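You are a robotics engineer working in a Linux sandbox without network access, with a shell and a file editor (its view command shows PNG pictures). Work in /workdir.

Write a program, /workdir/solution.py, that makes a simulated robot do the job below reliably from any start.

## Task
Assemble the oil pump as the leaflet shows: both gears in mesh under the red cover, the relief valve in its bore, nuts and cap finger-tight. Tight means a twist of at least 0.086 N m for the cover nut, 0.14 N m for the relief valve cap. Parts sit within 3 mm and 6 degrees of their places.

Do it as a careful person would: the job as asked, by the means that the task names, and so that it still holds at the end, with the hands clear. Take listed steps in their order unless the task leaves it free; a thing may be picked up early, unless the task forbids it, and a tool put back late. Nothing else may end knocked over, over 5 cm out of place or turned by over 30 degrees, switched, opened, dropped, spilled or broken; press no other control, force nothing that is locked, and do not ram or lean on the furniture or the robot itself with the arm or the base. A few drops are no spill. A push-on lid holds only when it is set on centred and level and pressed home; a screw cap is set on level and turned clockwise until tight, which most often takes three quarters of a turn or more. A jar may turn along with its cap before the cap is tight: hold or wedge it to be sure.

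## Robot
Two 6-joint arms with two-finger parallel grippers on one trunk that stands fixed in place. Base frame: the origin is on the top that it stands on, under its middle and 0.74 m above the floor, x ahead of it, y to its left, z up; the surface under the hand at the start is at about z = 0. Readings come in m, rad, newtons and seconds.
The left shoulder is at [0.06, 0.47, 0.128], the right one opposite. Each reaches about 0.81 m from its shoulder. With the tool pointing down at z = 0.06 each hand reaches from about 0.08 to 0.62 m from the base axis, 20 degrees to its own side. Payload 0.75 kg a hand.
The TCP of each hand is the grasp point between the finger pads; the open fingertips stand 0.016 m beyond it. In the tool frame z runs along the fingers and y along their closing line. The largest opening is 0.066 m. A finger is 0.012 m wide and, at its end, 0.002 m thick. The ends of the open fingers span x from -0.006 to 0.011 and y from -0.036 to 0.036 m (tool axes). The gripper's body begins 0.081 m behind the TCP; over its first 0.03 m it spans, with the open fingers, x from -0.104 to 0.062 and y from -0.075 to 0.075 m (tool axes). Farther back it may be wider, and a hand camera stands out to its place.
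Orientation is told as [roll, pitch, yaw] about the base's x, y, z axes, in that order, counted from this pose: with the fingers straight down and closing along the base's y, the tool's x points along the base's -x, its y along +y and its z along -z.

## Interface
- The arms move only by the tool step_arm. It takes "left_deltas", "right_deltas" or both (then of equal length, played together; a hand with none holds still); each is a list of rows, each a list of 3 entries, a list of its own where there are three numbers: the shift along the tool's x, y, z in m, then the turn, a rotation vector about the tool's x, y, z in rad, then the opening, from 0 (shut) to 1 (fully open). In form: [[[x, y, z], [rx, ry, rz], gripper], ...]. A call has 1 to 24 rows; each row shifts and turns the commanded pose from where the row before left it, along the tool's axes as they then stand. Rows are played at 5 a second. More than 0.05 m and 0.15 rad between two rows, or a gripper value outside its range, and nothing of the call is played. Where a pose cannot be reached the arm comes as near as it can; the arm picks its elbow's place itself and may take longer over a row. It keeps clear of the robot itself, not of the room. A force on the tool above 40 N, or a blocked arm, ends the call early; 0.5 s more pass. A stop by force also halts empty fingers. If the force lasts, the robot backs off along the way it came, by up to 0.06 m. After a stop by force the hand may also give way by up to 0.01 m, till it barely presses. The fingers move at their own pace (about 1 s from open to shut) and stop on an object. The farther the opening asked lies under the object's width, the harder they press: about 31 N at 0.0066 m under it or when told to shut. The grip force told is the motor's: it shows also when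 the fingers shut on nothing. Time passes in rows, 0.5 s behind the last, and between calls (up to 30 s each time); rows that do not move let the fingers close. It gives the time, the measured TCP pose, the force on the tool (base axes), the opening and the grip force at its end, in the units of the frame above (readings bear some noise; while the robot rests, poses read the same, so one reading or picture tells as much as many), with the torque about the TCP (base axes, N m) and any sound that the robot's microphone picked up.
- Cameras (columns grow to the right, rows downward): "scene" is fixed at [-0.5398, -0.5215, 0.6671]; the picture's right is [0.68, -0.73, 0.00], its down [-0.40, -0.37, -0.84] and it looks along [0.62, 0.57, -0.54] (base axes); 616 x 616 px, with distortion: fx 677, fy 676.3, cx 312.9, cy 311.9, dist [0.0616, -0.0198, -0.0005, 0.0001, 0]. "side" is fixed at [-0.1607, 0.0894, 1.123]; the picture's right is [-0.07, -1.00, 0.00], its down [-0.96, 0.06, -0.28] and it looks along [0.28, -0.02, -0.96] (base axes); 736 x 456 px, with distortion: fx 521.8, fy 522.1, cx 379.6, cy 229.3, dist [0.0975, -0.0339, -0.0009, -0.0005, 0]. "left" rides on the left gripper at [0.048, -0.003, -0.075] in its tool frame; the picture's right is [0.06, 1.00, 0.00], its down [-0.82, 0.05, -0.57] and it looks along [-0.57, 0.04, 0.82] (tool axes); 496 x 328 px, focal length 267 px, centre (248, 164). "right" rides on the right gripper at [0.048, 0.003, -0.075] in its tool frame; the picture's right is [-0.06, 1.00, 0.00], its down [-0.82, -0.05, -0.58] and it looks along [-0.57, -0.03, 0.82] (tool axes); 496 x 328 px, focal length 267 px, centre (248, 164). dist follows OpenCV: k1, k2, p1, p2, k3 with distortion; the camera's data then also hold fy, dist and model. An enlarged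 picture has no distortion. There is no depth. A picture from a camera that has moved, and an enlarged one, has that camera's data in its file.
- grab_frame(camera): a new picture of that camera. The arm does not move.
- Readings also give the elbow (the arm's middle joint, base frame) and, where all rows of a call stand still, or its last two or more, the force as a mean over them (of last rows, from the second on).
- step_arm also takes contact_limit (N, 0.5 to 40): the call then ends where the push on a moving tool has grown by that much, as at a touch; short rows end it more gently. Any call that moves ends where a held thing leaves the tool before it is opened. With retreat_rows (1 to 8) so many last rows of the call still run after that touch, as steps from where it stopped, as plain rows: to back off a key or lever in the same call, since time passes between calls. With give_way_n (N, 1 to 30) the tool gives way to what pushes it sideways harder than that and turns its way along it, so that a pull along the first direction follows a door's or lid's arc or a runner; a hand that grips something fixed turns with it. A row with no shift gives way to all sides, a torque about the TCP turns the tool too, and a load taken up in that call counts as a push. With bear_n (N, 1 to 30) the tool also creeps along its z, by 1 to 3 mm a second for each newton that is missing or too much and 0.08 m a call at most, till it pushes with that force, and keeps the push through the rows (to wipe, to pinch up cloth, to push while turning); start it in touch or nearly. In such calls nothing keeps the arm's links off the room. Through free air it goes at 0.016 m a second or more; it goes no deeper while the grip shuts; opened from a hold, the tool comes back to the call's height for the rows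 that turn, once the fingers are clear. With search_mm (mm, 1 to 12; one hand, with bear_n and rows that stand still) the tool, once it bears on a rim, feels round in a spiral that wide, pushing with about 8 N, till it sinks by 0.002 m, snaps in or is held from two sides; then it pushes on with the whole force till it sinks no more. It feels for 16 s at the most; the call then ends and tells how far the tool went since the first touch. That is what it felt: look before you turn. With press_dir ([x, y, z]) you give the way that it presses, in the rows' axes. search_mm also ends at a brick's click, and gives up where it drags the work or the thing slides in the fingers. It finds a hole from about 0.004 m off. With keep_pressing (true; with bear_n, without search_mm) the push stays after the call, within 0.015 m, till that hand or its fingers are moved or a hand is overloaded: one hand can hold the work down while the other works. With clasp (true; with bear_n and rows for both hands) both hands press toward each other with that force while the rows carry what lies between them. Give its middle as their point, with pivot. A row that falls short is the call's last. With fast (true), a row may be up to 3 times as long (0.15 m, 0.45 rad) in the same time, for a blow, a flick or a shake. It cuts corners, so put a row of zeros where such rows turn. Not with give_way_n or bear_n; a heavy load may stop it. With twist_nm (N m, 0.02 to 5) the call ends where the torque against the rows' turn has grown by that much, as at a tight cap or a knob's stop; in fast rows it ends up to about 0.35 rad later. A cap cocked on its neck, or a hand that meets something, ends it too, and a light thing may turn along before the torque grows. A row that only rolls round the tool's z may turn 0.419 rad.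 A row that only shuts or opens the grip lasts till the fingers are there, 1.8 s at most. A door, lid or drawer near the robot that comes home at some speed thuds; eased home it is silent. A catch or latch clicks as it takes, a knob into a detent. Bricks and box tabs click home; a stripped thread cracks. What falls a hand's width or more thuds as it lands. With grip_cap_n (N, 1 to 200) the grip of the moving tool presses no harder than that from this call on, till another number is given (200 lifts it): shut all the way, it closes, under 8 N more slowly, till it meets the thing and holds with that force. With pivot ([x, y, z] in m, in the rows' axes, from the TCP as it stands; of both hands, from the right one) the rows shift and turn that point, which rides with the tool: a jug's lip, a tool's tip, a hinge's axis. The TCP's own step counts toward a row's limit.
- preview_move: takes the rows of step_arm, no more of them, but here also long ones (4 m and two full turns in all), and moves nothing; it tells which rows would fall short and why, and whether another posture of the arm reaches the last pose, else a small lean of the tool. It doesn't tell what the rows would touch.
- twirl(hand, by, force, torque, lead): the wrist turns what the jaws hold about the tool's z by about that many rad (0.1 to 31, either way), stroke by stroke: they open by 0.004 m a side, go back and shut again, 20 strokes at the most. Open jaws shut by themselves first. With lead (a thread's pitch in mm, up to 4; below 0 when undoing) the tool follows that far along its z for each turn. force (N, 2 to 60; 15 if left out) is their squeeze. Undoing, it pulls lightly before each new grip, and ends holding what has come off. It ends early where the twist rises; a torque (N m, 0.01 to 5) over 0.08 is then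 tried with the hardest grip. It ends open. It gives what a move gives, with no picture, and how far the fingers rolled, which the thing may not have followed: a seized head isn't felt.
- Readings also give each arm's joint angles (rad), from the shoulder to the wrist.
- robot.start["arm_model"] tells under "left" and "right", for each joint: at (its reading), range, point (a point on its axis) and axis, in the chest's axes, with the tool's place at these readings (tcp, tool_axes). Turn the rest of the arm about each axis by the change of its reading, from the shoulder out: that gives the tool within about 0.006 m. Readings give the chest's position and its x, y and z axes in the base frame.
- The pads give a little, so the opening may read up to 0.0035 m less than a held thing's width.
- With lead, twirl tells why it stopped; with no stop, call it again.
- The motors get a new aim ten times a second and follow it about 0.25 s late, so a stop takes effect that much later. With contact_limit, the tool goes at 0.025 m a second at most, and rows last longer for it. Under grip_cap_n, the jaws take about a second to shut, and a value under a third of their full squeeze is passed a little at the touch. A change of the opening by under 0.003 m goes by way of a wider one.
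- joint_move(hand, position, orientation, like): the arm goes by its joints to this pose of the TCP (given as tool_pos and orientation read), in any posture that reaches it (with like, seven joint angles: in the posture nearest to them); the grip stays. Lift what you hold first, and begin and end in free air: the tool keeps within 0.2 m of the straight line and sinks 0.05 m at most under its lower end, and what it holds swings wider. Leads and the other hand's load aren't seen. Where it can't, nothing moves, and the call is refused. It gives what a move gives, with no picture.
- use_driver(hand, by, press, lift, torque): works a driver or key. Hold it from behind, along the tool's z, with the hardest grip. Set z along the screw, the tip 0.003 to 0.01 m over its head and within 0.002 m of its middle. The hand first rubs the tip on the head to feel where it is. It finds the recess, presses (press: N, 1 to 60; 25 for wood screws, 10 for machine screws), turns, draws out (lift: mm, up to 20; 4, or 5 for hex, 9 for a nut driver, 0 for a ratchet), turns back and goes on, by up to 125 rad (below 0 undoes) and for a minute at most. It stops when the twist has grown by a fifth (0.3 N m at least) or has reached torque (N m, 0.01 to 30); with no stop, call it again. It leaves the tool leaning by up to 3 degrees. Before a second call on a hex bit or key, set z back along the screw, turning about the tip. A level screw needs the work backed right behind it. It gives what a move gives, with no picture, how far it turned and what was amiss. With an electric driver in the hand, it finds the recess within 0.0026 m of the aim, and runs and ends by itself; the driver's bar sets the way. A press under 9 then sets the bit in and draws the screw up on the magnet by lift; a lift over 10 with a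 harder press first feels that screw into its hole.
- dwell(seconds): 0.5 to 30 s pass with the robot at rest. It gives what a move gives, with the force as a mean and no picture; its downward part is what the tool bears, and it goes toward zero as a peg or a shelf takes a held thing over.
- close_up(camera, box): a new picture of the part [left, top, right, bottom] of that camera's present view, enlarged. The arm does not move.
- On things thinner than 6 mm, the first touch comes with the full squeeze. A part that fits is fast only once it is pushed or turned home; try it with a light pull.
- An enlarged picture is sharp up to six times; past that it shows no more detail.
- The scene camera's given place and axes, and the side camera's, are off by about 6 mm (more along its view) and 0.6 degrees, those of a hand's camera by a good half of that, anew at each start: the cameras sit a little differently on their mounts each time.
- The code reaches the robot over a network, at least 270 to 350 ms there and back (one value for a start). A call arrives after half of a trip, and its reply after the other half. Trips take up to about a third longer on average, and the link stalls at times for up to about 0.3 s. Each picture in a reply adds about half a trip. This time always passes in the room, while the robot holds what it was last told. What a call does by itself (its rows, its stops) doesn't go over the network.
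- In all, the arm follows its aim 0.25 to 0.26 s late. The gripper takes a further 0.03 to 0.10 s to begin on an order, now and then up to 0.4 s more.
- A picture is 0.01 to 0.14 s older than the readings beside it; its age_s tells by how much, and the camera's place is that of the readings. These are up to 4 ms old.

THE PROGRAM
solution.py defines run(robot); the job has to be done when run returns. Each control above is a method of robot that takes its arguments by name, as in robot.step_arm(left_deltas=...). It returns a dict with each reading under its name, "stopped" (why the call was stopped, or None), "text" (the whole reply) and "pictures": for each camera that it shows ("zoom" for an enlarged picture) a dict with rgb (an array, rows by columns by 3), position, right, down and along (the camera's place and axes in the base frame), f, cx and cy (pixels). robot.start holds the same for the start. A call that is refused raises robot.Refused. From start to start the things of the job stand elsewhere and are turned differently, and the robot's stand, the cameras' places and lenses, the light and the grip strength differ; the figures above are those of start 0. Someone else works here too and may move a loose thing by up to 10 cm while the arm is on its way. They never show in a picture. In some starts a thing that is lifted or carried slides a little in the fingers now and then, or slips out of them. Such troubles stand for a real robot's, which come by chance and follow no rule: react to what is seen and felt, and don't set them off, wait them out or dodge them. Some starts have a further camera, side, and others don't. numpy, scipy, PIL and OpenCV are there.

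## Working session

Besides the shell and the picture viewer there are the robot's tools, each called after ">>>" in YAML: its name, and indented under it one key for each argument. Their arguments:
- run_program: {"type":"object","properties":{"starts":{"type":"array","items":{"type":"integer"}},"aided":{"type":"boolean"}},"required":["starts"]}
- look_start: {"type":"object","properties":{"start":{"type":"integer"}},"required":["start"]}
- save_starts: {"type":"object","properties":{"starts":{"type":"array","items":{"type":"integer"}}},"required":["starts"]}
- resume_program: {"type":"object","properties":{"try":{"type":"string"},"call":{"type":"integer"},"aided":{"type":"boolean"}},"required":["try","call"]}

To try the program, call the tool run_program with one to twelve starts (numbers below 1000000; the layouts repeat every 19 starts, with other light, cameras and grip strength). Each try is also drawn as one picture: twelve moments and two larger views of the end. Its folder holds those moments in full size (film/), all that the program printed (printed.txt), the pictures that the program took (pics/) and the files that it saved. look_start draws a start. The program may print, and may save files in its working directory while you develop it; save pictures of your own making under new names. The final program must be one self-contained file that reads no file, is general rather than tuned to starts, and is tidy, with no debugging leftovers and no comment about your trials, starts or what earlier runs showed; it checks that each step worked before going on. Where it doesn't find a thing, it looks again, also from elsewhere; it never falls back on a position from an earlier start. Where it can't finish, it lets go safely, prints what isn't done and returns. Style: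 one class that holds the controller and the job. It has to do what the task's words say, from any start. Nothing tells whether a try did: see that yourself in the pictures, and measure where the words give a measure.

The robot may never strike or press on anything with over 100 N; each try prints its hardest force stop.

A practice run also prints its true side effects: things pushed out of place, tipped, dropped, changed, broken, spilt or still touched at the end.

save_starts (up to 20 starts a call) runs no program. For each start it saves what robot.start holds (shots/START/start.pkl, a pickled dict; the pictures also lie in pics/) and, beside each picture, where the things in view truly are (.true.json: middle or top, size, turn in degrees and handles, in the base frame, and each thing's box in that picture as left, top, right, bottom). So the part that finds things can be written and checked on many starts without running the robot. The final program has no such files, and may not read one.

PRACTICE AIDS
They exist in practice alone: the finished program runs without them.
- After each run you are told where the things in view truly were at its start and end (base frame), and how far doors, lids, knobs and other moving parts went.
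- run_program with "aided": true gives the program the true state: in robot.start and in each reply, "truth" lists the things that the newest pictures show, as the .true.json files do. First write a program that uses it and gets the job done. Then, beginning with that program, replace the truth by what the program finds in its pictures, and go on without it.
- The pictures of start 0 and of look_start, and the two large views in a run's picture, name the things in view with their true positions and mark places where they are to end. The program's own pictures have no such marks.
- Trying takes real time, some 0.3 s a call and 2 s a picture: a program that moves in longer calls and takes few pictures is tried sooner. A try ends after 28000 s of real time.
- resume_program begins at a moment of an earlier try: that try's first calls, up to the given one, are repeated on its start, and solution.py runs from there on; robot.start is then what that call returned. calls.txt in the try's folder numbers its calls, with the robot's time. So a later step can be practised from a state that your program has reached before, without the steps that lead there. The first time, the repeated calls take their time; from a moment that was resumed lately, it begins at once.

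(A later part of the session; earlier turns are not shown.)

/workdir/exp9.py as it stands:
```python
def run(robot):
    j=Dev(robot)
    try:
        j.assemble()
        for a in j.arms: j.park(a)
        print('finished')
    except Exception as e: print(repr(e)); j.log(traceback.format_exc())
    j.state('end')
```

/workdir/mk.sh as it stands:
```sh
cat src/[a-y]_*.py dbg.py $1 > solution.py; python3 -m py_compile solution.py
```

```bash
cd /workdir && wc -l src/*.py dbg.py exp9.py mk.sh && cat src/g_job.py
```

```text
  105 src/a_geom.py
  282 src/b_shapes.py
  190 src/c_view.py
  271 src/d_arm.py
  129 src/e_find.py
  205 src/f_bench.py
  577 src/g_job.py
   35 dbg.py
    8 exp9.py
    1 mk.sh
 1803 total
# ------------------------------------------------------------------- the job

class Setback(Exception):
    """A step did not work as planned."""


class PumpAssembly:
    """Drives the robot through the leaflet's steps."""

    def __init__(self, robot):
        self.robot = robot
        self.arms = [Arm(name, robot.start) for name in ('left', 'right')]
        self.watchers = [Camera(name, robot.start) for name in ('side', 'scene')
                         if name in robot.start['pictures']]
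        self.calibration = Calibration(self.arms + self.watchers)
        self.bench = Bench(self.arms)
        self.body = self.bench.body
        self.fitted = []
        self.to_turn = 0.0  # the angle that the thread in work is expected to run yet

    # ---- moving

    def order(self, control, **arguments):
        try:
            reply = getattr(self.robot, control)(**arguments)
        except self.robot.Refused as refusal:
            raise Setback(f'{control} was refused: {refusal}') from None
        for arm in self.arms:
            arm.read(reply)
        self.reply = reply  #DBG
        return reply

    def anchor(self, arm):
        """Set the command afresh, since rows only tell changes of it; needs free air."""
        arm.command = arm.balance(arm.q)
        T = arm.chain(arm.command)[0]
        self.order('joint_move', hand=arm.name, position=(T[:3, 3] / 1000).tolist(),
                   orientation=Rotation.from_matrix(T[:3, :3] @ DOWN).as_euler('xyz').tolist(),
                   like=np.insert(arm.q, 2, 0).tolist())
        arm.adrift = False

    def send(self, arm, commands, **options):
        """Play joint commands as rows, splitting those that are too long."""
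        rows, at = [], arm.chain(arm.command)[0]
        for command in commands:
            step = between(np.eye(4), inv(at) @ arm.chain(command)[0])
            rolls = np.array_equal(command[:5], arm.command[:5])
            pieces = int(max(np.linalg.norm(step[:3]) / 46, np.linalg.norm(step[3:]) / (0.41 if rolls else 0.145))) + 1
            for q in np.linspace(arm.command, command, pieces + 1)[1:]:
                to = arm.chain(q)[0]
                step, at = between(np.eye(4), inv(at) @ to), to
                step[:5] *= not rolls
                rows.append([(step[:3] / 1000).tolist(), step[3:].tolist(), arm.opening / FULL_GAP])
            arm.command = command
        for first in range(0, len(rows), 24):
            reply = self.order('step_arm', **{arm.name + '_deltas': rows[first:first + 24]}, **options)
            if reply['stopped']:
                arm.command, arm.adrift = arm.q, True
                if not options:
                    raise Setback(f"the {arm.name} arm was stopped: {reply['stopped']}")
                break
        return reply

    def follow(self, arm, waypoints, pace=1.0):
        """Ease through joint waypoints, leading each joint by its friction, and learn that lead."""
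        run = np.r_[0, np.cumsum(list(map(Bench.stride, waypoints, waypoints[1:])))]
        count = int(run[-1] / pace) + 3
        speed = np.minimum(np.minimum(np.arange(1, count + 1) / 2, (np.arange(count, 0, -1) / 3) ** 2), 1)
        marks = np.cumsum(speed) / speed.sum() * run[-1]
        path = np.column_stack([np.interp(marks, run, joint) for joint in np.transpose(waypoints)])
        moving = np.ptp(waypoints, axis=0) > arm.LEAST_STEP
        commands, last = [], arm.q
        for q in path:
            arm.way = np.where(moving & (q != last), np.sign(q - last), arm.way)
            commands.append(np.where(moving, q + arm.lead(q), arm.command))
            last = q
        q0 = arm.q  #DBG
        self.send(arm, commands)
        self.moves.append((arm.name, self.reply['time_s'], q0, last, arm.q, arm.command, arm.way, moving, arm.gravity(last), arm.held and arm.held.kind))  #DBG
        short = np.where(moving, last - arm.q, 0)
        if np.abs(short).max() > 0.05:
            arm.command = arm.q + arm.lead(arm.q)
            raise Setback(f'the {arm.name} arm fell short')
        for way, trim in arm.trim.items():
            trim += np.where(arm.way == way, 0.35, 0.15) * short
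            np.clip(trim, -0.025, 0.025, out=trim)

    def glide(self, arm, T, pace=0.5):
        """Move the tool along a straight line."""
        start = arm.tool()
        step = between(start, T)
        pieces = int(np.linalg.norm(step[:3]) / 8) + 1
        waypoints = [arm.solve(nudged(start, step * (k + 1) / pieces)) for k in range(pieces)]
        if any(q is None or abs(q[5] - arm.q[5]) > np.pi for q in waypoints):
            raise Setback(f'a pose is out of the reach of the {arm.name} arm')
        self.follow(arm, [arm.q] + waypoints, pace)

    def settle(self, arm, T, tolerance):
        """Glide to T and correct till the tool is within tolerance of it."""
        for _ in range(4):
            miss = between(arm.tool(), T)
            if np.linalg.norm(miss * (1, 1, 0.3, 25, 25, 15)) < tolerance:
                break
            self.glide(arm, T)
        self.log('settle', _, between(arm.tool(), T) * K)  #DBG

    def travel(self, arm, T):
        """Take the tool to T by a clear route, once the other arm is out of the way."""
        for other in self.arms:
            if other is not arm:
                self.park(other)
        self.go(arm, T)

    def go(self, arm, T):
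        if arm.adrift:
            self.anchor(arm)
        goal = arm.solve(T)
        waypoints = None if goal is None else self.bench.route(arm, goal)
        if waypoints is None:
            raise Setback(f'the {arm.name} arm has no clear way')
        arm.parked = False
        self.follow(arm, waypoints)
        self.log('travel', arm.name, len(waypoints), T[:3, 3], between(arm.tool(), T) * K)  #DBG

    def hover(self, arm, T, height):
        """Travel to a pose over T."""
        q = self.bench.lifted(arm, T, height)
        if q is None:
            raise Setback(f'a pose is out of the reach of the {arm.name} arm')
        self.travel(arm, arm.tool(q))

    def park(self, arm):
        if not arm.parked:
            self.go(arm, pose(arm.base + (270, 0, 170), DOWN))
            arm.parked = True

    def lower(self, arm, T, step=5.0):
        """Go down to T step by step; returns by how much something held the tool up."""
        trim = copy.deepcopy(arm.trim)
        left = (arm.tool() - T)[2, 3]
        while left > 0.8:
            drop = min(step, left)
            self.glide(arm, raised(T, left - drop))
            gone = left - (arm.tool() - T)[2, 3]
            left -= gone
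            self.log('lower', between(arm.tool(), T) * K, self.reply[arm.name + '_ft_force'])  #DBG
            if gone < 0.3 * drop:
                arm.trim = trim
                break
        return left

    def set_fingers(self, arm, opening):
        arm.opening = min(opening, FULL_GAP)
        self.send(arm, [arm.balance(arm.q)])

    # ---- looking

    def close_up(self, camera, T, box, but=None):
        """An enlarged view of a box given in the frame T."""
        whole = View(camera.picture, camera.eye(camera.q))
        flat = np.clip((whole.project(apply(T, corners_of(box))) - whole.centre) / whole.f, -1, 1) if box is not WHOLE_VIEW else np.array([[-1.0, -1], [1, 1]])
        flat *= 1 + camera.picture.get('dist', [0])[0] * (flat ** 2).sum(1, keepdims=True)
        pixels = np.clip(flat * whole.f + whole.centre, 0, whole.size)
        size = whole.size * np.clip((np.ptp(pixels, axis=0) / whole.size).max(), 1 / 6, 1)
        corner = np.clip((pixels.min(0) + pixels.max(0) - size) / 2, 0, whole.size - size)
        reply = self.robot.close_up(camera=camera.name, box=[int(v) for v in np.r_[corner, corner + size]])
        self.note(reply)  #DBG
        return View(reply['pictures']['zoom'], whole.T, self.blockers(camera, but))

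    def blockers(self, camera, but=None):
        """What may hide things from a camera, other than this part and those fitted to it."""
        parts = [(part.shape, part.T) for part in self.bench.known([but] + self.fitted)]
        hands = [solid for arm in self.arms for solid in arm.solids(arm.tool(), arm.gap)[:4 if arm is camera else None]]
        return hands + self.bench.screens + parts

    def view_of(self, camera, part, margin):
        self.update_places()
        return self.close_up(camera, part.T, part.box + (-margin, margin), part)

    def find_fingers(self, arm):
        """Learn where the camera sits on the hand from how it sees the open fingers."""
        shape = fingers_shape(arm.gap)
        view = View(arm.picture, arm.lens())
        _, shift = view.slide(shape, np.eye(4), 8, 0.4)
        guess = pose(view.T[:3, :2] @ shift / view.scale(np.zeros(3)))
        match = refine(shape, guess, [view], [4, 4, 4, 0.01, 0.01, 0.01], (3, 2, 1, 0.6, 0.4, 0.3))
        self.log('fingers', match.share)  #DBG
        if match.share > 0.8:
            self.calibration.add_fingers(arm, match)

    def update_places(self):
        for part in self.bench.parts:
            if part.seat is not None:
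                part.T = None if self.body.T is None else self.body.T @ part.seat
        for arm in self.arms:
            if arm.held:
                arm.held.T = arm.tool() @ arm.hold

    def take_in(self, camera, part, view, match):
        """Place a part by its match; one that stands upright also calibrates the camera."""
        if tilt_of(match.T) > 0.3:
            ray = part.middle(match.T) - view.T[:3, 3]
            afloat = apply(match.T, part.cloud)[:, 2].min()
            part.T, part.landmark = pose(-ray * afloat / ray[2]) @ match.T, None
            return
        size = 2 if 'rack' in part.kind else part.shape.reach
        part.landmark = self.calibration.add(camera, view.T, match, size, part.landmark)
        for other in self.bench.parts:
            if other.landmark is not None:
                other.T = self.calibration.landmark(other.landmark)
        self.update_places()
        view.T, view.blockers = camera.eye(camera.q), self.blockers(camera, part)
        part.T = refine(part.shape, part.T, [view], [2, 2, 0.3, 1e-4, 1e-4, 0.03], (1, 0.5, 0.3)).T
        self.update_places()

    def spot(self, camera, part):
        """Measure a part that rests on the bench; tells whether it was seen."""
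        doubt = np.array([9, 9, 6, 0, 0, 0.03])
        if part.landmark is not None:
            doubt = np.sqrt(np.diag(self.calibration.expected(camera, part.landmark)))
        span = 3 * doubt[:2].max() + 8
        view = self.view_of(camera, part, span)
        turn = 0.55 if part.shape.reach < 30 else 3 * doubt[5] + 0.05
        match = locate(view, part.shape, part.T, span, turn, 2.5 * doubt[2])
        seen = match.share > 0.58 and match.count > 60 and abs(tilt_of(match.T) - tilt_of(part.T)) < 0.25
        if seen:
            self.take_in(camera, part, view, match)
        self.show(('look_' if seen else 'lost_') + part.kind, view, part, match)  #DBG
        return seen

    def look(self, arm, part):
        """Measure a part from close by, and search for it if it is no longer there."""
        if not self.spot(arm, part):
            self.search(part, arm)
            raise Setback(f'the {part.kind} was not where it had been')

    def look_in_hand(self, arm):
        """Measure how the held part sits in the fingers."""
        part = arm.held
        if arm.gap < arm.width - 4:
            raise Setback(f'the {part.kind} has left the fingers')
        view = self.view_of(arm, part, 12)
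        local = view.moved(inv(arm.tool()))
        _, shift = local.slide(part.shape, arm.hold, 6, 0.5)
        guess = pose(local.T[:3, :2] @ shift / local.scale(arm.hold[:3, 3])) @ arm.hold
        match = refine(part.shape, guess, [local], [2, 0.5, 0.7, 0.02, 0.1, 0.05], (2, 1.2, 0.6, 0.4, 0.3), arm.hold)
        self.log('hold change', between(arm.hold, match.T) * K, 'gap', arm.gap)  #DBG
        arm.hold = match.T
        self.update_places()
        self.show('held_' + part.kind, view, part, match)  #DBG

    def look_on_body(self, arm, part):
        """Measure the height and the turn of a part that sits on the body; tells whether it is there."""
        view = self.view_of(arm, part, 10)
        turns = np.arange(0, min(part.shape.period, np.pi / 3) + 0.01, 0.15)
        turned = [part.T @ upright(0, 0, 0, turn) for turn in turns - turns.mean()]
        guess = max(turned, key=lambda T: view.slide(part.shape, T, 3, 0.5)[0])
        match = refine(part.shape, guess, [view], [0.3, 0.3, 3, 0.02, 0.02, 0.2], (2, 1.2, 0.6, 0.4, 0.3))
        found = inv(self.body.T) @ match.T
        self.log('on body', between(part.seat, found) * K)  #DBG
        self.show('onbody_' + part.kind, view, part, match)  #DBG
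        if match.share < 0.55 or apart(found, part.seat) > 3 or tilt_of(found) > 0.12:
            return False
        part.seat, part.T = upright(*part.seat[:2, 3], found[2, 3], yaw_of(found)), match.T
        return True

    # ---- searching

    def loose_parts(self):
        return [part for part in self.bench.parts if part.seat is None and all(arm.held is not part for arm in self.arms)]

    def scan(self, camera, box):
        """Look over a piece of the bench and take in the parts whose places are not known."""
        view = self.close_up(camera, np.eye(4), box)
        masks = colour_masks(view)
        for colour in ('red', 'brass', 'blue', 'grey'):
            for pixel, area in blots(view, masks[colour])[:12]:
                place = view.on_plane(pixel, 10)
                size = area / view.scale(place) ** 2
                suspects = [part for part in self.loose_parts() if part.shape.colour == colour
                            and 0.12 < size / np.prod(np.sort(np.ptp(part.box, axis=1))[1:]) < 1.8]
                if all(part.T is not None for part in suspects) or not view.open_to(view.on_plane([pixel], -0.5))[0]:
                    continue
                reach = max(part.shape.reach for part in suspects) + 35
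                zoom = self.close_up(camera, pose(place), ((-reach, reach), (-reach, reach), (0,)))
                like, match = recognise(zoom, view.rays(pixel), {part.kind: part for part in suspects}.values())
                if like:
                    part = min((part for part in suspects if part.kind == like.kind),
                               key=lambda part: 20 if part.T is None else apart(part.T, match.T))
                    self.take_in(camera, part, zoom, match)
                    self.show('found_' + part.kind, zoom, part, match)  #DBG
                    self.log('found by', camera.name, np.array(match.parts))  #DBG
                    view.T, view.blockers = camera.eye(camera.q), self.blockers(camera)

    def scan_from_afar(self, wanted):
        """Scan the bench through the fixed cameras, piece by piece, till the wanted parts are found."""
        for camera, y in itertools.product(self.watchers, (0, 325, -325)):
            if any(part.T is None for part in wanted):
                self.scan(camera, ((-50, 420), (y - 215, y + 215), (0,)))

    def look_out(self, arm, T):
        """From a high pose, calibrate the arm on the parts that are known and scan for the others."""
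        arm.opening = arm.opening if arm.held else FULL_GAP
        self.travel(arm, T)
        marks = [part for part in self.bench.known() if part.landmark is not None and 'rack' not in part.kind]
        for part in sorted(marks, key=lambda part: -part.shape.reach):
            view = View(arm.picture, arm.eye(arm.q), self.blockers(arm, part))
            if view.open_to(apply(part.T, part.cloud)).mean() > 0.8 and view.scale(part.T[:3, 3]) > 0.6:
                self.spot(arm, part)
        if len(self.bench.known()) < len(self.bench.parts):
            self.scan(arm, WHOLE_VIEW)

    def search(self, part, arm=None):
        """Find a part anew: as the cameras stand, then from lookouts, nearest to its last place first."""
        weights = np.ones(len(BENCH_CELLS))
        if part.T is not None:
            weights += 20 * (np.linalg.norm(BENCH_CELLS[:, :2] - part.T[:2, 3], axis=1) < 130)
        self.log('SEARCH', part.kind)  #DBG
        part.T = part.landmark = part.seat = None
        self.update_places()
        if arm:
            self.scan(arm, WHOLE_VIEW)
        self.scan_from_afar([part])
        lookouts = self.bench.lookouts() if part.T is None else []
        for _ in range(10):
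            if part.T is not None:
                return
            arm, T, cells = max(lookouts, key=lambda lookout: weights[lookout[2]].sum() / (1 + bool(lookout[0].held)))
            weights[cells] *= 0.1
            self.look_out(arm, T)
            self.scan_from_afar([part])
        raise Setback(f'the {part.kind} cannot be found')

    def survey(self):
        """Find the leaflet and the parts, and calibrate both arms on them."""
        leaflets = [find_leaflet(self.close_up(camera, np.eye(4), WHOLE_VIEW)) for camera in self.watchers]
        leaflet = max(leaflets, key=lambda match: match.share)
        if leaflet.share > 0.3:
            self.bench.add_fixture(apply(leaflet.T, LEAFLET_POINTS), 18)
        for arm in self.arms:
            self.find_fingers(arm)
            self.park(arm)
        self.scan_from_afar(self.bench.parts)
        lookouts = self.bench.lookouts()
        for arm in self.arms:
            own = [lookout for lookout in lookouts if lookout[0] is arm]
            for _ in range(2):
                weights = np.ones(len(BENCH_CELLS))
                for part in self.bench.known():
                    reach = part.shape.reach * ('rack' not in part.kind) + 25
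                    weights += 30 * (np.linalg.norm(BENCH_CELLS[:, :2] - part.T[:2, 3], axis=1) < reach)
                _, T, _ = max(own, key=lambda lookout: weights[lookout[2]].sum())
                self.look_out(arm, T)
                own = [lookout for lookout in own if lookout[1][:3, 0] @ T[:3, 0] < 0.1]

    # ---- handling

    def pick(self, arm, part, grip):
        arm.opening = FULL_GAP
        clear = apply(part.T, part.cloud)[:, 2].max() + TIP_Z - (part.T @ grip.G)[2, 3]
        self.hover(arm, part.T @ grip.G, clear + 45)
        self.look(arm, part)
        arm.opening = grip.wide
        for _ in range(3):
            self.settle(arm, raised(part.T @ grip.G, clear + 5), 1.5)
            self.look(arm, part)
            if apart(arm.tool(), part.T @ grip.G) < 3:
                break
        self.settle(arm, part.T @ grip.G, 0.8)
        self.set_fingers(arm, 0)
        self.log('gap', arm.gap, 'force', self.reply[arm.name + '_grasp_force'])  #DBG
        arm.held, arm.hold, arm.width, part.landmark = part, inv(arm.tool()) @ part.T, grip.width, None
        if not -3.5 < arm.gap - grip.width < 1:
            self.let_go(arm)
            raise Setback(f'the fingers did not close well on the {part.kind}')
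        self.look_in_hand(arm)
        self.glide(arm, raised(arm.tool(), 25))
        self.look_in_hand(arm)

    def let_go(self, arm):
        """Open the fingers a little and rise clear."""
        self.update_places()
        arm.held = None
        self.set_fingers(arm, max(arm.gap, arm.width) + 7)
        self.glide(arm, raised(arm.tool(), 35))

    def put_down(self, arm):
        """Set the held part down on a free spot, as nearly upright as the grip allows."""
        part, grips = arm.held, [Grip(inv(arm.hold), arm.width)]
        for tilt in RESTS.get(part.kind, [0]):
            target = self.bench.cheapest(part, [arm], grips, None, self.bench.free_spots(part, tilt), 35)[3]
            if target is not None:
                break
        else:
            raise Setback(f'there is no room to set the {part.kind} down')
        self.log('PUT DOWN', part.kind, tilt, target[:3, 3])  #DBG
        self.hover(arm, target @ inv(arm.hold), 15)
        self.look_in_hand(arm)
        self.lower(arm, raised(target, -2) @ inv(arm.hold), 4)
        self.let_go(arm)
        self.set_fingers(arm, FULL_GAP)
        self.look(arm, part)

    def insert(self, arm, seat, engage):
        """Hold the part true over its seat and lower it; returns how far short it stopped."""
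        self.hover(arm, self.body.T @ seat @ inv(arm.hold), engage + 27)
        for attempt in range(4):
            self.look_in_hand(arm)
            self.look(arm, self.body)
            T = self.body.T @ seat @ inv(arm.hold)
            if attempt and apart(arm.tool(), T) < 3:
                break
            self.settle(arm, raised(T, engage + (5 if apart(arm.tool(), T) < 8 else 27)), 1.5)
        self.settle(arm, raised(T, engage + 2), 0.7)
        return self.lower(arm, raised(T, -1), 3 if arm.held.kind in THREADS else 5) - 1

    # ---- the leaflet's steps

    def seats_for(self, kind, seat):
        """The turns of a seat that are as good as each other; the idler's teeth meet the drive's gaps."""
        first, step = 0, 360 if kind == 'cover' else 15
        if kind == 'idler':
            first, step = 18 - yaw_of(self.fitted[0].seat) / DEG, 36
        return [self.body.T @ seat @ upright(0, 0, 0, (first + turn) * DEG) for turn in range(0, 360, step)]

    def choose_grip(self, part, seats, rise):
        """An arm and a grip that take the part to its seat, or else to a better place on the bench."""
        slight, steep = (0, 15, -15), (0, 25, -25, 37, -37, 48, -48)
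        lying = tilt_of(part.T) > 0.3
        options = [] if lying else [(seats, rise, slight)]
        options += [(self.bench.free_spots(part, tilt), 35, steep if lying else slight + (30, -30))
                    for tilt in RESTS.get(part.kind, [0]) if tilt * DEG < tilt_of(part.T) + 0.2]
        for targets, height, leans in options:
            cost, arm, grip, _ = self.bench.cheapest(part, self.arms, grips_of(part.kind, leans), part.T, targets, height)
            self.log('PLAN', part.kind, cost, arm and arm.name, grip and grip.cost, targets is seats)  #DBG
            if arm:
                return arm, grip
        raise Setback(f'no hand can take the {part.kind}')

    def place(self, part, seat, engage):
        """One try at getting a part onto its seat; tells whether it is there."""
        for thing in (self.body, part):
            if thing.T is None:
                self.search(thing)
        arm = next((arm for arm in self.arms if arm.held), None)
        if arm is None:
            arm, grip = self.choose_grip(part, self.seats_for(part.kind, seat), engage + 27)
            self.pick(arm, part, grip)
        seats = self.seats_for(part.kind, seat) if arm.hold[2, 2] < -0.9 else []
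        target = self.bench.cheapest(part, [arm], [Grip(inv(arm.hold), arm.width)], None, seats, engage + 20)[3]
        if target is None:
            self.put_down(arm)
            return False
        seat = inv(self.body.T) @ target
        rest = THREADS[part.kind][1] if part.kind in THREADS else 0
        short = self.insert(arm, seat, engage) - rest
        self.log('SHORT', part.kind, short)  #DBG
        if short > (2.5 if rest else 6):
            self.glide(arm, raised(arm.tool(), engage + 10 - short - rest))
            raise Setback(f'the {part.kind} did not go in')
        part.seat = raised(seat, rest)
        self.let_go(arm)
        self.set_fingers(arm, FULL_GAP)
        self.look(arm, self.body)
        if not self.look_on_body(arm, part) or (part.seat - seat)[2, 3] > rest + 2.5:
            part.seat = None
            raise Setback(f'the {part.kind} is not on its seat')
        return True

    def sweep(self, part):
        """The arm, the first tool pose and the angle of the best stroke for turning a part."""
        obstacles, grip = self.bench.obstacles([part]), grips_of(part.kind, [0])[0]
        poses = [upright(*part.T[:3, 3], -k * 15 * DEG) @ grip.G for k in range(24)]
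        best = np.inf, None, None, None
        for arm in self.arms:
            costs = [self.bench.pose_cost(arm, T, 1.16 * grip.width + 4, obstacles, 30) for T in poses]
            rolls = [arm.solve(T)[5] if cost < np.inf else 0 for T, cost in zip(poses, costs)]
            for first, flats in itertools.product(range(24), range(1, 5)):
                span = np.arange(first - 2, first + 4 * flats + 3) % 24
                cost = np.take(costs, span).mean() + 60 / flats
                if cost < best[0] and np.abs(np.diff(np.take(rolls, span))).max() < 1:
                    best = cost, arm, poses[first], flats * np.pi / 3
        if best[1] is None:
            raise Setback(f'no hand can turn the {part.kind}')
        self.log('SWEEP', best[0], best[1].name, best[3] / DEG)  #DBG
        return best[1:]

    def roll(self, arm, angle, rows, **options):
        """Turn the hand clockwise about its own axis; returns the twist that resists it."""
        way = -np.sign(arm.chain(arm.q)[2][5, 2]) * np.eye(6)[5]
        self.send(arm, [arm.command + way * angle * (k + 1) / rows for k in range(rows)], **options)
        return arm.torque[2]

    def screw(self, part, seat):
        """Run a nut or the cap down stroke by stroke; tells whether it is down and tight."""
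        pitch, _, tight = THREADS[part.kind]
        arm, first, stroke = self.sweep(part)
        grips = grips_of(part.kind, [0])
        arm.width = grips[0].width
        loose = arm.opening = 1.16 * arm.width + 4
        self.hover(arm, first, 25)
        self.look(arm, self.body)
        for count in range(int(50 / stroke) + 3):
            if not self.look_on_body(arm, part):
                raise Setback(f'the {part.kind} is not on its thread')
            grip = max(grips, key=lambda grip: (part.T @ grip.G)[:3, 0] @ first[:3, 0])
            height = seat[2, 3] + max(self.to_turn, 0) / (2 * np.pi) * pitch
            T = upright(*part.T[:2, 3], self.body.T[2, 3] + height + 0.5, yaw_of(part.T)) @ grip.G
            if not count:
                self.settle(arm, raised(T, 12), 1.5)
            self.settle(arm, T, 0.8)
            self.set_fingers(arm, 0)
            self.log('regrip', arm.gap, between(arm.tool(), T) * K)  #DBG
            if not -3.5 < arm.gap - arm.width < 1:
                raise Setback(f'the fingers did not close well on the {part.kind}')
            self.send(arm, [arm.command + np.eye(6)[1] * (0.008 if count else 0.022)])
            swift = np.clip(self.to_turn - 2.0, 0, stroke)
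            twist = self.roll(arm, swift, int(swift / 0.32) + 1, twist_nm=0.2) if swift else 0
            self.log('swift', swift, 'to turn', self.to_turn - swift, 'twist', twist, self.reply['stopped'], between(arm.tool(), T)[:3])  #DBG
            turned = swift
            while turned < stroke - 0.01 and twist < tight + 0.12:
                turned += stroke / round(stroke / 0.13)
                twist = self.roll(arm, stroke / round(stroke / 0.13), 2)
                self.log('inch', self.to_turn - turned, 'twist', twist, 'lag', (arm.command - arm.q)[5], 'gap', arm.gap)  #DBG
            self.to_turn -= turned
            if twist >= tight + 0.12:
                break
            self.set_fingers(arm, loose)
            self.roll(arm, -turned, 1)
            part.seat = raised(part.seat @ upright(0, 0, 0, -turned), -turned / (2 * np.pi) * pitch)
        self.let_go(arm)
        self.set_fingers(arm, FULL_GAP)
        self.look(arm, self.body)
        part.seat = seat
        return self.look_on_body(arm, part) and (part.seat - seat)[2, 3] < 1.5 and twist >= tight + 0.12

    def recover(self):
        """After a setback, bring the hands clear and give up the place of a part that has fallen."""
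        for arm in self.arms:
            if arm.held and arm.gap < arm.width - 4:
                part, arm.held = arm.held, None
                self.glide(arm, raised(arm.tool(), 35))
                self.set_fingers(arm, FULL_GAP)
                self.search(part, arm)
            elif not arm.held and arm.opening < FULL_GAP:
                self.let_go(arm)
                self.set_fingers(arm, FULL_GAP)

    def persist(self, action, *arguments):
        """Repeat an action till it tells of success, recovering from setbacks."""
        trouble = None
        for _ in range(8):
            try:
                if trouble:
                    self.recover()
                trouble = None
                if action(*arguments):
                    return
            except Setback as setback:
                trouble = setback
                self.log('SETBACK', setback)  #DBG
        raise trouble or Setback('it did not work after several tries')

    def assemble(self):
        self.survey()
        self.state('surveyed')  #DBG
        for kind, seat, engage in STEPS:
            part = next(part for part in self.bench.parts if part.kind == kind and part not in self.fitted)
            self.persist(self.place, part, seat, engage)
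            if kind in THREADS:
                self.to_turn = 2 * np.pi * THREADS[kind][1] / THREADS[kind][0]
                self.persist(self.screw, part, seat)
            self.fitted.append(part)
            self.body.shape.riders += ((part.shape, part.seat),)
            self.state('DONE ' + kind)  #DBG
```

```bash
cd /workdir && cat src/f_bench.py && cat dbg.py exp9.py mk.sh
```

```text
# ---------------------------------------------------------- model of the bench

# Where each kind is gripped: x and z of the pads' middle, width, turn between grips, cost.
GRIPS = {'drive': [(0, 43, 13, 15 * DEG, 0)], 'idler': [(0, 43, 13, 18 * DEG, 0)],
         'cover': [(2, 8, 56.5, np.pi, 0), (POCKET_X, 20.5, 22, 15 * DEG, 25)],
         'nut': [(0, 8, 14, 60 * DEG, 0)], 'plunger': [(0, 32.5, 6.4, 15 * DEG, 0)],
         'spring': [(0, 24, 12, 15 * DEG, 0)], 'cap': [(0, 20, 27, 60 * DEG, 0)]}
PAD_Z = 11.0
# Each thread's pitch, the length over which it runs down, and the twist that counts as tight.
THREADS = {'nut': (1.2, 7.2, 0.086), 'cap': (1.5, 6.0, 0.14)}
# The leaflet's steps: the part, its seat in the body's frame, how far over that it begins to engage.
STEPS = [('drive', upright(-POCKET_X, 0, POCKET_Z - TEETH_Z0), 22),
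         ('idler', upright(POCKET_X, 0, POCKET_Z - TEETH_Z0), 22),
         ('cover', upright(0, 0, DECK_Z), 34),
         ('nut', upright(STUD_X, 0, DECK_Z + COVER_Z), 15),
         ('nut', upright(-STUD_X, 0, DECK_Z + COVER_Z), 15),
         ('plunger', upright(0, TOWER_Y, 34), 24),
         ('spring', upright(0, TOWER_Y, 48), 22),
         ('cap', upright(0, TOWER_Y, 48), 29)]


def tube(radius, start, end):
    """Points on the surface of a column."""
    centres = np.linspace(start, end, int(np.linalg.norm(np.subtract(end, start)) / 15) + 2)
    circle = np.pad(ring(radius, corners=int(radius / 2.5) + 4), ((0, 0), (0, 1)))
    return (centres[:, None] + circle).reshape(-1, 3)


class Grip:
    """A pose G of the tool in a part's frame."""

    def __init__(self, G, width, cost=0.0):
        self.G, self.width, self.cost = G, width, cost
        self.wide = min(width + 12, FULL_GAP)


def grips_of(kind, leans):
    pads = pose((0 if kind in THREADS else -3, 0, -PAD_Z))
    return [Grip(upright(x, 0, z, turn) @ pose(rotation=rot(EY * lean * DEG) @ DOWN) @ pads, width,
                 cost + (8 + 0.7 * abs(lean) if lean else 0))
            for x, z, width, step, cost in GRIPS[kind]
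            for turn in np.arange(round(2 * np.pi / step)) * step for lean in leans]


class Bench:
    """What stands on the bench, and the poses and routes that keep clear of it."""

    def __init__(self, arms):
        self.arms = arms
        self.parts = [Part(kind) for kind in [*SHAPES, 'nut']]
        self.body = self.parts[0]
        self.fixtures = []  # points on the things that stay, and the margin to keep from them
        self.screens = []   # the same things as solids that block the view
        self.add_fixture(tube(48, (0, 0, 0), (0, 0, 60)), 9)
        self.add_fixture(tube(22, (0, 0, 60), (-125, 0, 460)), 9)
        for arm, (radius, height) in itertools.product(arms, ((100, 12), (62, 85), (38, 160))):
            self.add_fixture(tube(radius, arm.base, arm.base + height * EZ), 6)

    def add_fixture(self, points, margin):
        self.fixtures.append((points, margin))
        self.screens.append((Solid(points), np.eye(4)))

    def known(self, but=()):
        return [part for part in self.parts if part.T is not None and part not in but]

    def obstacles(self, but=()):
        """Points on everything except these parts, and the margin to keep from each."""
        clouds = list(self.fixtures)
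        clouds += [(apply(part.T, part.cloud), 0 if part.seat is not None or part is self.body else 2)
                   for part in self.known(but)]
        return np.vstack([np.c_[points, np.full(len(points), margin)] for points, margin in clouds])

    def clearance(self, arm, T, gap, obstacles, load=None):
        """The room left round the gripper at tool pose T, and round the load in it."""
        solids = arm.solids(T, gap) + ([(load.solid, T @ arm.hold)] if load else [])
        near = obstacles[np.linalg.norm(obstacles[:, :3] - apply(T, -80 * EZ), axis=1) < 190]
        room = min(apply(T, corners_of(((-104, 62), (-26, 26), (-75,)), ((0,), (-75, 75), (-81,))))[:, 2].min() - 6, 40)
        for solid, at in solids if len(near) else ():
            room = min(room, (solid.outside(apply(inv(at), near[:, :3])).max(1) - near[:, 3]).min())
        return room

    def pose_cost(self, arm, T, gap, obstacles, rise):
        """How awkward it is to come down by rise to tool pose T; infinite if it cannot be done."""
        q, above = arm.solve(T), arm.solve(raised(T, rise))
        if q is None or above is None:
            return np.inf
        room = self.clearance(arm, T, gap, obstacles)
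        high = obstacles[obstacles[:, 3] > 2]
        roomy = min(self.clearance(arm, raised(T, h), gap, high) for h in (0, rise))
        if min(room, roomy) < 0:
            return np.inf
        reach = np.linalg.norm((apply(T, -200 * EZ) - arm.base)[:2])
        facing = 0 if self.body.T is None or apart(T, self.body.T) > 70 else (inv(T) @ self.body.T)[0, 3]
        return (0.1 * facing + 5 + 4 * max(5 - room, 0) + 0.5 * max(25 - roomy, 0) + 0.15 * max(reach - 480, 190 - reach, 0)
                + abs(q[5]) + 20 * max(abs(q[5]) - 2.6, 0) + 30 * max(0.6 - q[4], 0) + 2 * arm.overhang(above))

    def lifted(self, arm, T, height):
        """The joint angles for a pose over T, drawn in or out as far as the reach demands."""
        outward = unit((T[:3, 3] - arm.base) * (1, 1, 0))
        options = []
        for shift in (0, -20, 20, -45, 45, -80, 80):
            q = arm.solve(pose(outward * shift + EZ * height) @ T)
            if q is not None:
                options.append(q)
                if not arm.overhang(q) or height < 50:
                    break
        return min(options, key=arm.overhang, default=None)

    @staticmethod
    def stride(a, b):
        """The number of rows that it takes from one set of joint angles to another."""
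        change = np.abs(b - a)
        return max(np.linalg.norm(change[:3] * (15, 13, 11)), 7.5 * (change[0] + change[3] + change[5]), 7 * change[4])

    def route(self, arm, goal):
        """Joint waypoints from where the arm is to the goal that keep clear of everything."""
        obstacles = self.obstacles([arm.held])
        gap = max(arm.gap, arm.opening)
        start, end = arm.tool(), arm.tool(goal)

        def room(q):
            T = arm.tool(q)
            lowest = apply(T @ arm.hold, arm.held.cloud)[:, 2].min() if arm.held else T[2, 3] - TIP_Z
            return min(lowest, self.clearance(arm, T, gap, obstacles, arm.held))

        def clear(a, b):
            key = a.tobytes() + b.tobytes()
            if key not in checked:
                steps = np.linspace(a, b, int(2 * self.stride(a, b)) + 2)
                checked[key] = all(room(q) > min(12, *[r - 2 + 3 * self.stride(q, e) for e, r in ends])
                                   for q in steps)
            return checked[key]

        checked, ends = {}, [(q, room(q)) for q in (arm.q, goal)]
        ups, downs = ([q] + [self.lifted(arm, T, h) for h in (35, 75, 120, 190)]
                      for q, T in ((arm.q, start), (goal, end)))
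        random = np.random.default_rng(0)
        for detours in (0, 12, 60):
            vias = [] if detours else [None]
            while len(vias) < detours:
                place = start[:3, 3] + random.random() * (end - start)[:3, 3] + random.normal(0, 90, 3)
                place[0], place[2] = np.clip(place[0], 0, 420), random.uniform(130, 280)
                via = arm.solve(pose(place, DOWN))
                if via is not None:
                    via[5] = arm.q[5] + (goal - arm.q)[5] * random.choice([0, 1, random.uniform(-0.5, 1.5)])
                    vias += [via] * int(abs(via[5]) < 3)
            routes = [[q for q in (arm.q, up, via, down, goal) if q is not None]
                      for up, via, down in itertools.product(ups, vias, downs)]
            overhangs = {id(q): arm.overhang(q) / 4 for q in ups + vias + downs if q is not None}
            for waypoints in sorted(routes, key=lambda r: sum(map(self.stride, r, r[1:])) + max(overhangs[id(q)] for q in r)):
                if all(map(clear, waypoints, waypoints[1:])):
                    return waypoints
        return None

    def lookouts(self):
        """Poses high over the bench: the arm, the tool's pose and the cells that its camera sees."""
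        obstacles, found = self.obstacles(), []
        for arm, bearing, reach, yaw in itertools.product(self.arms, (5, 30, 55, 80), (275, 380), range(0, 360, 45)):
            place = arm.base + rot(-EZ * np.sign(arm.base[1]) * bearing * DEG) @ (reach, 0, 230)
            T = upright(*place, yaw * DEG) @ pose(rotation=DOWN)
            if self.pose_cost(arm, T, FULL_GAP, obstacles, 0) < 8:
                view = View(arm.picture, T @ arm.lens(), arm.solids(T, FULL_GAP)[:4] + self.screens)
                near = np.linalg.norm(BENCH_CELLS - view.T[:3, 3], axis=1) < 480
                found.append((arm, T, near & view.open_to(BENCH_CELLS) & view.open_to(BENCH_CELLS + 70 * EZ)))
        return found

    def cheapest(self, part, arms, grips, source, targets, rise):
        """The best (cost, arm, grip, target) for taking a part from a pose, or from the hand."""
        obstacles, costs = self.obstacles([part]), {}

        def cost(arm, T, gap, height):
            key = arm.name, gap, (T * (20, 20, 20, 1) + 0.123).round().astype(int).tobytes()
            if key not in costs:
                costs[key] = self.pose_cost(arm, T, gap, obstacles, height) if T[2, 2] < -0.4 else np.inf
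            return costs[key]

        best = np.inf, None, None, None
        for grip, arm in itertools.product(sorted(grips, key=lambda grip: grip.cost), arms):
            taking = grip.cost
            if source is not None and taking < best[0]:
                T = source @ grip.G
                taking += cost(arm, T, grip.wide, 30) if abs(T[2, 1]) < 0.2 else np.inf
            for target in targets if taking < best[0] else ():
                total = taking + cost(arm, target @ grip.G, grip.width + 6, rise)
                if total < best[0]:
                    best = total, arm, grip, target
        return best

    def free_spots(self, part, tilt):
        """Poses for setting a part down in the open, handy for its own side and for the body's."""
        low = self.obstacles([part])
        spots = np.mgrid[80:241:20, -300:301:20].reshape(2, -1).T
        room = cKDTree(low[low[:, 2] < 120, :2]).query(spots)[0] - np.ptp(part.box, axis=1)[:3 if tilt else 2].max() / 2
        cost = np.where(room < 14, np.inf, 0.03 * np.linalg.norm(spots - part.T[:2, 3], axis=1) - np.minimum(room, 50))
        for T in (part.T, self.body.T):
            base = min((arm.base[:2] for arm in self.arms), key=lambda base: np.linalg.norm(base - T[:2, 3]))
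            reach = np.linalg.norm(spots - base, axis=1)
            cost += np.maximum(np.abs(reach - 360) - 80, 0) ** 2 / 200
        chosen = []
        while len(chosen) < 4 and cost.min() < np.inf:
            chosen.append(spots[cost.argmin()])
            cost[np.linalg.norm(spots - chosen[-1], axis=1) < 45] = np.inf
        return [upright(*spot) @ part.resting(tilt, yaw) for spot in chosen for yaw in np.arange(12) * 30 * DEG]


import pickle, time, traceback
np.set_printoptions(precision=2, suppress=True, linewidth=200)
K = np.array([1, 1, 1, 57.3, 57.3, 57.3])
NAMES={'oil pump body':'body','drive gear':'drive','idler gear':'idler','pump cover':'cover','cover nut':'nut','relief plunger':'plunger','relief spring':'spring','relief valve cap':'cap'}
def true_pose(t):
    k=NAMES[t['name']]; c=np.array(t['centre'])*1000
    T=upright(c[0],c[1],t['foot_top_z'][0]*1000,t['yaw']*DEG)
    if k=='body': T=T@pose((0,-11.5,0))
    return T
class Dev(PumpAssembly):
    def __init__(self, robot):
        self.reply = robot.start; self.moves = []; self.n = 0; self.t0 = time.time(); self.lf = open('log.txt', 'w'); self.last = set(); self.calls = 0
        super().__init__(robot)
    def order(self, *a, **k):
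        self.calls += 1
        return super().order(*a, **k)
    def log(self, *a):
        print('%d:%.0f/%.0f' % (self.calls, self.reply['time_s'], time.time() - self.t0), *[round(float(x), 3) if isinstance(x, (float, np.floating)) else x for x in a], file=self.lf, flush=True)
    def note(self, reply):
        self.calls += 1
        for t in reply.get('truth') or ():
            key = t['name'], tuple(t['centre']), t.get('yaw'), t.get('tilt')
            if key not in self.last and t['name'] in NAMES:
                self.last.add(key); self.log('    TRUE', NAMES[t['name']], true_pose(t)[:3, 3], t['yaw'], t['tilt'])
    def show(self, name, view, part, match):
        self.n += 1
        T = match.T if name.startswith(('lost', 'onbody')) else part.T
        self.log('#%d' % self.n, name, 'share', match.share, match.count, 'T', T[:3, 3], 'yaw %.1f tilt %.1f' % (yaw_of(T) / DEG, tilt_of(T) / DEG), 'lm', part.landmark)
        im = view.rgb[:, :, ::-1].copy()
        for u, v in view.outline(part.shape, T)[2][::2]: im[int(round(v)), int(round(u))] = (0, 255, 0)
        cv2.imwrite('v%03d_%s.jpg' % (self.n, name.replace(' ', '')), im)
    def state(self, tag):
        self.log('STATE', tag, 'cpu', time.process_time())
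        for a in self.arms: self.log(a.name, a.errors[:6] * K, a.errors[6:] / DEG, a.trim[1] * 1e3, a.trim[-1] * 1e3)
        pickle.dump(self.moves, open('moves.pkl', 'wb'))
def run(robot):
    j=Dev(robot)
    try:
        j.assemble()
        for a in j.arms: j.park(a)
        print('finished')
    except Exception as e: print(repr(e)); j.log(traceback.format_exc())
    j.state('end')
cat src/[a-y]_*.py dbg.py $1 > solution.py; python3 -m py_compile solution.py
```

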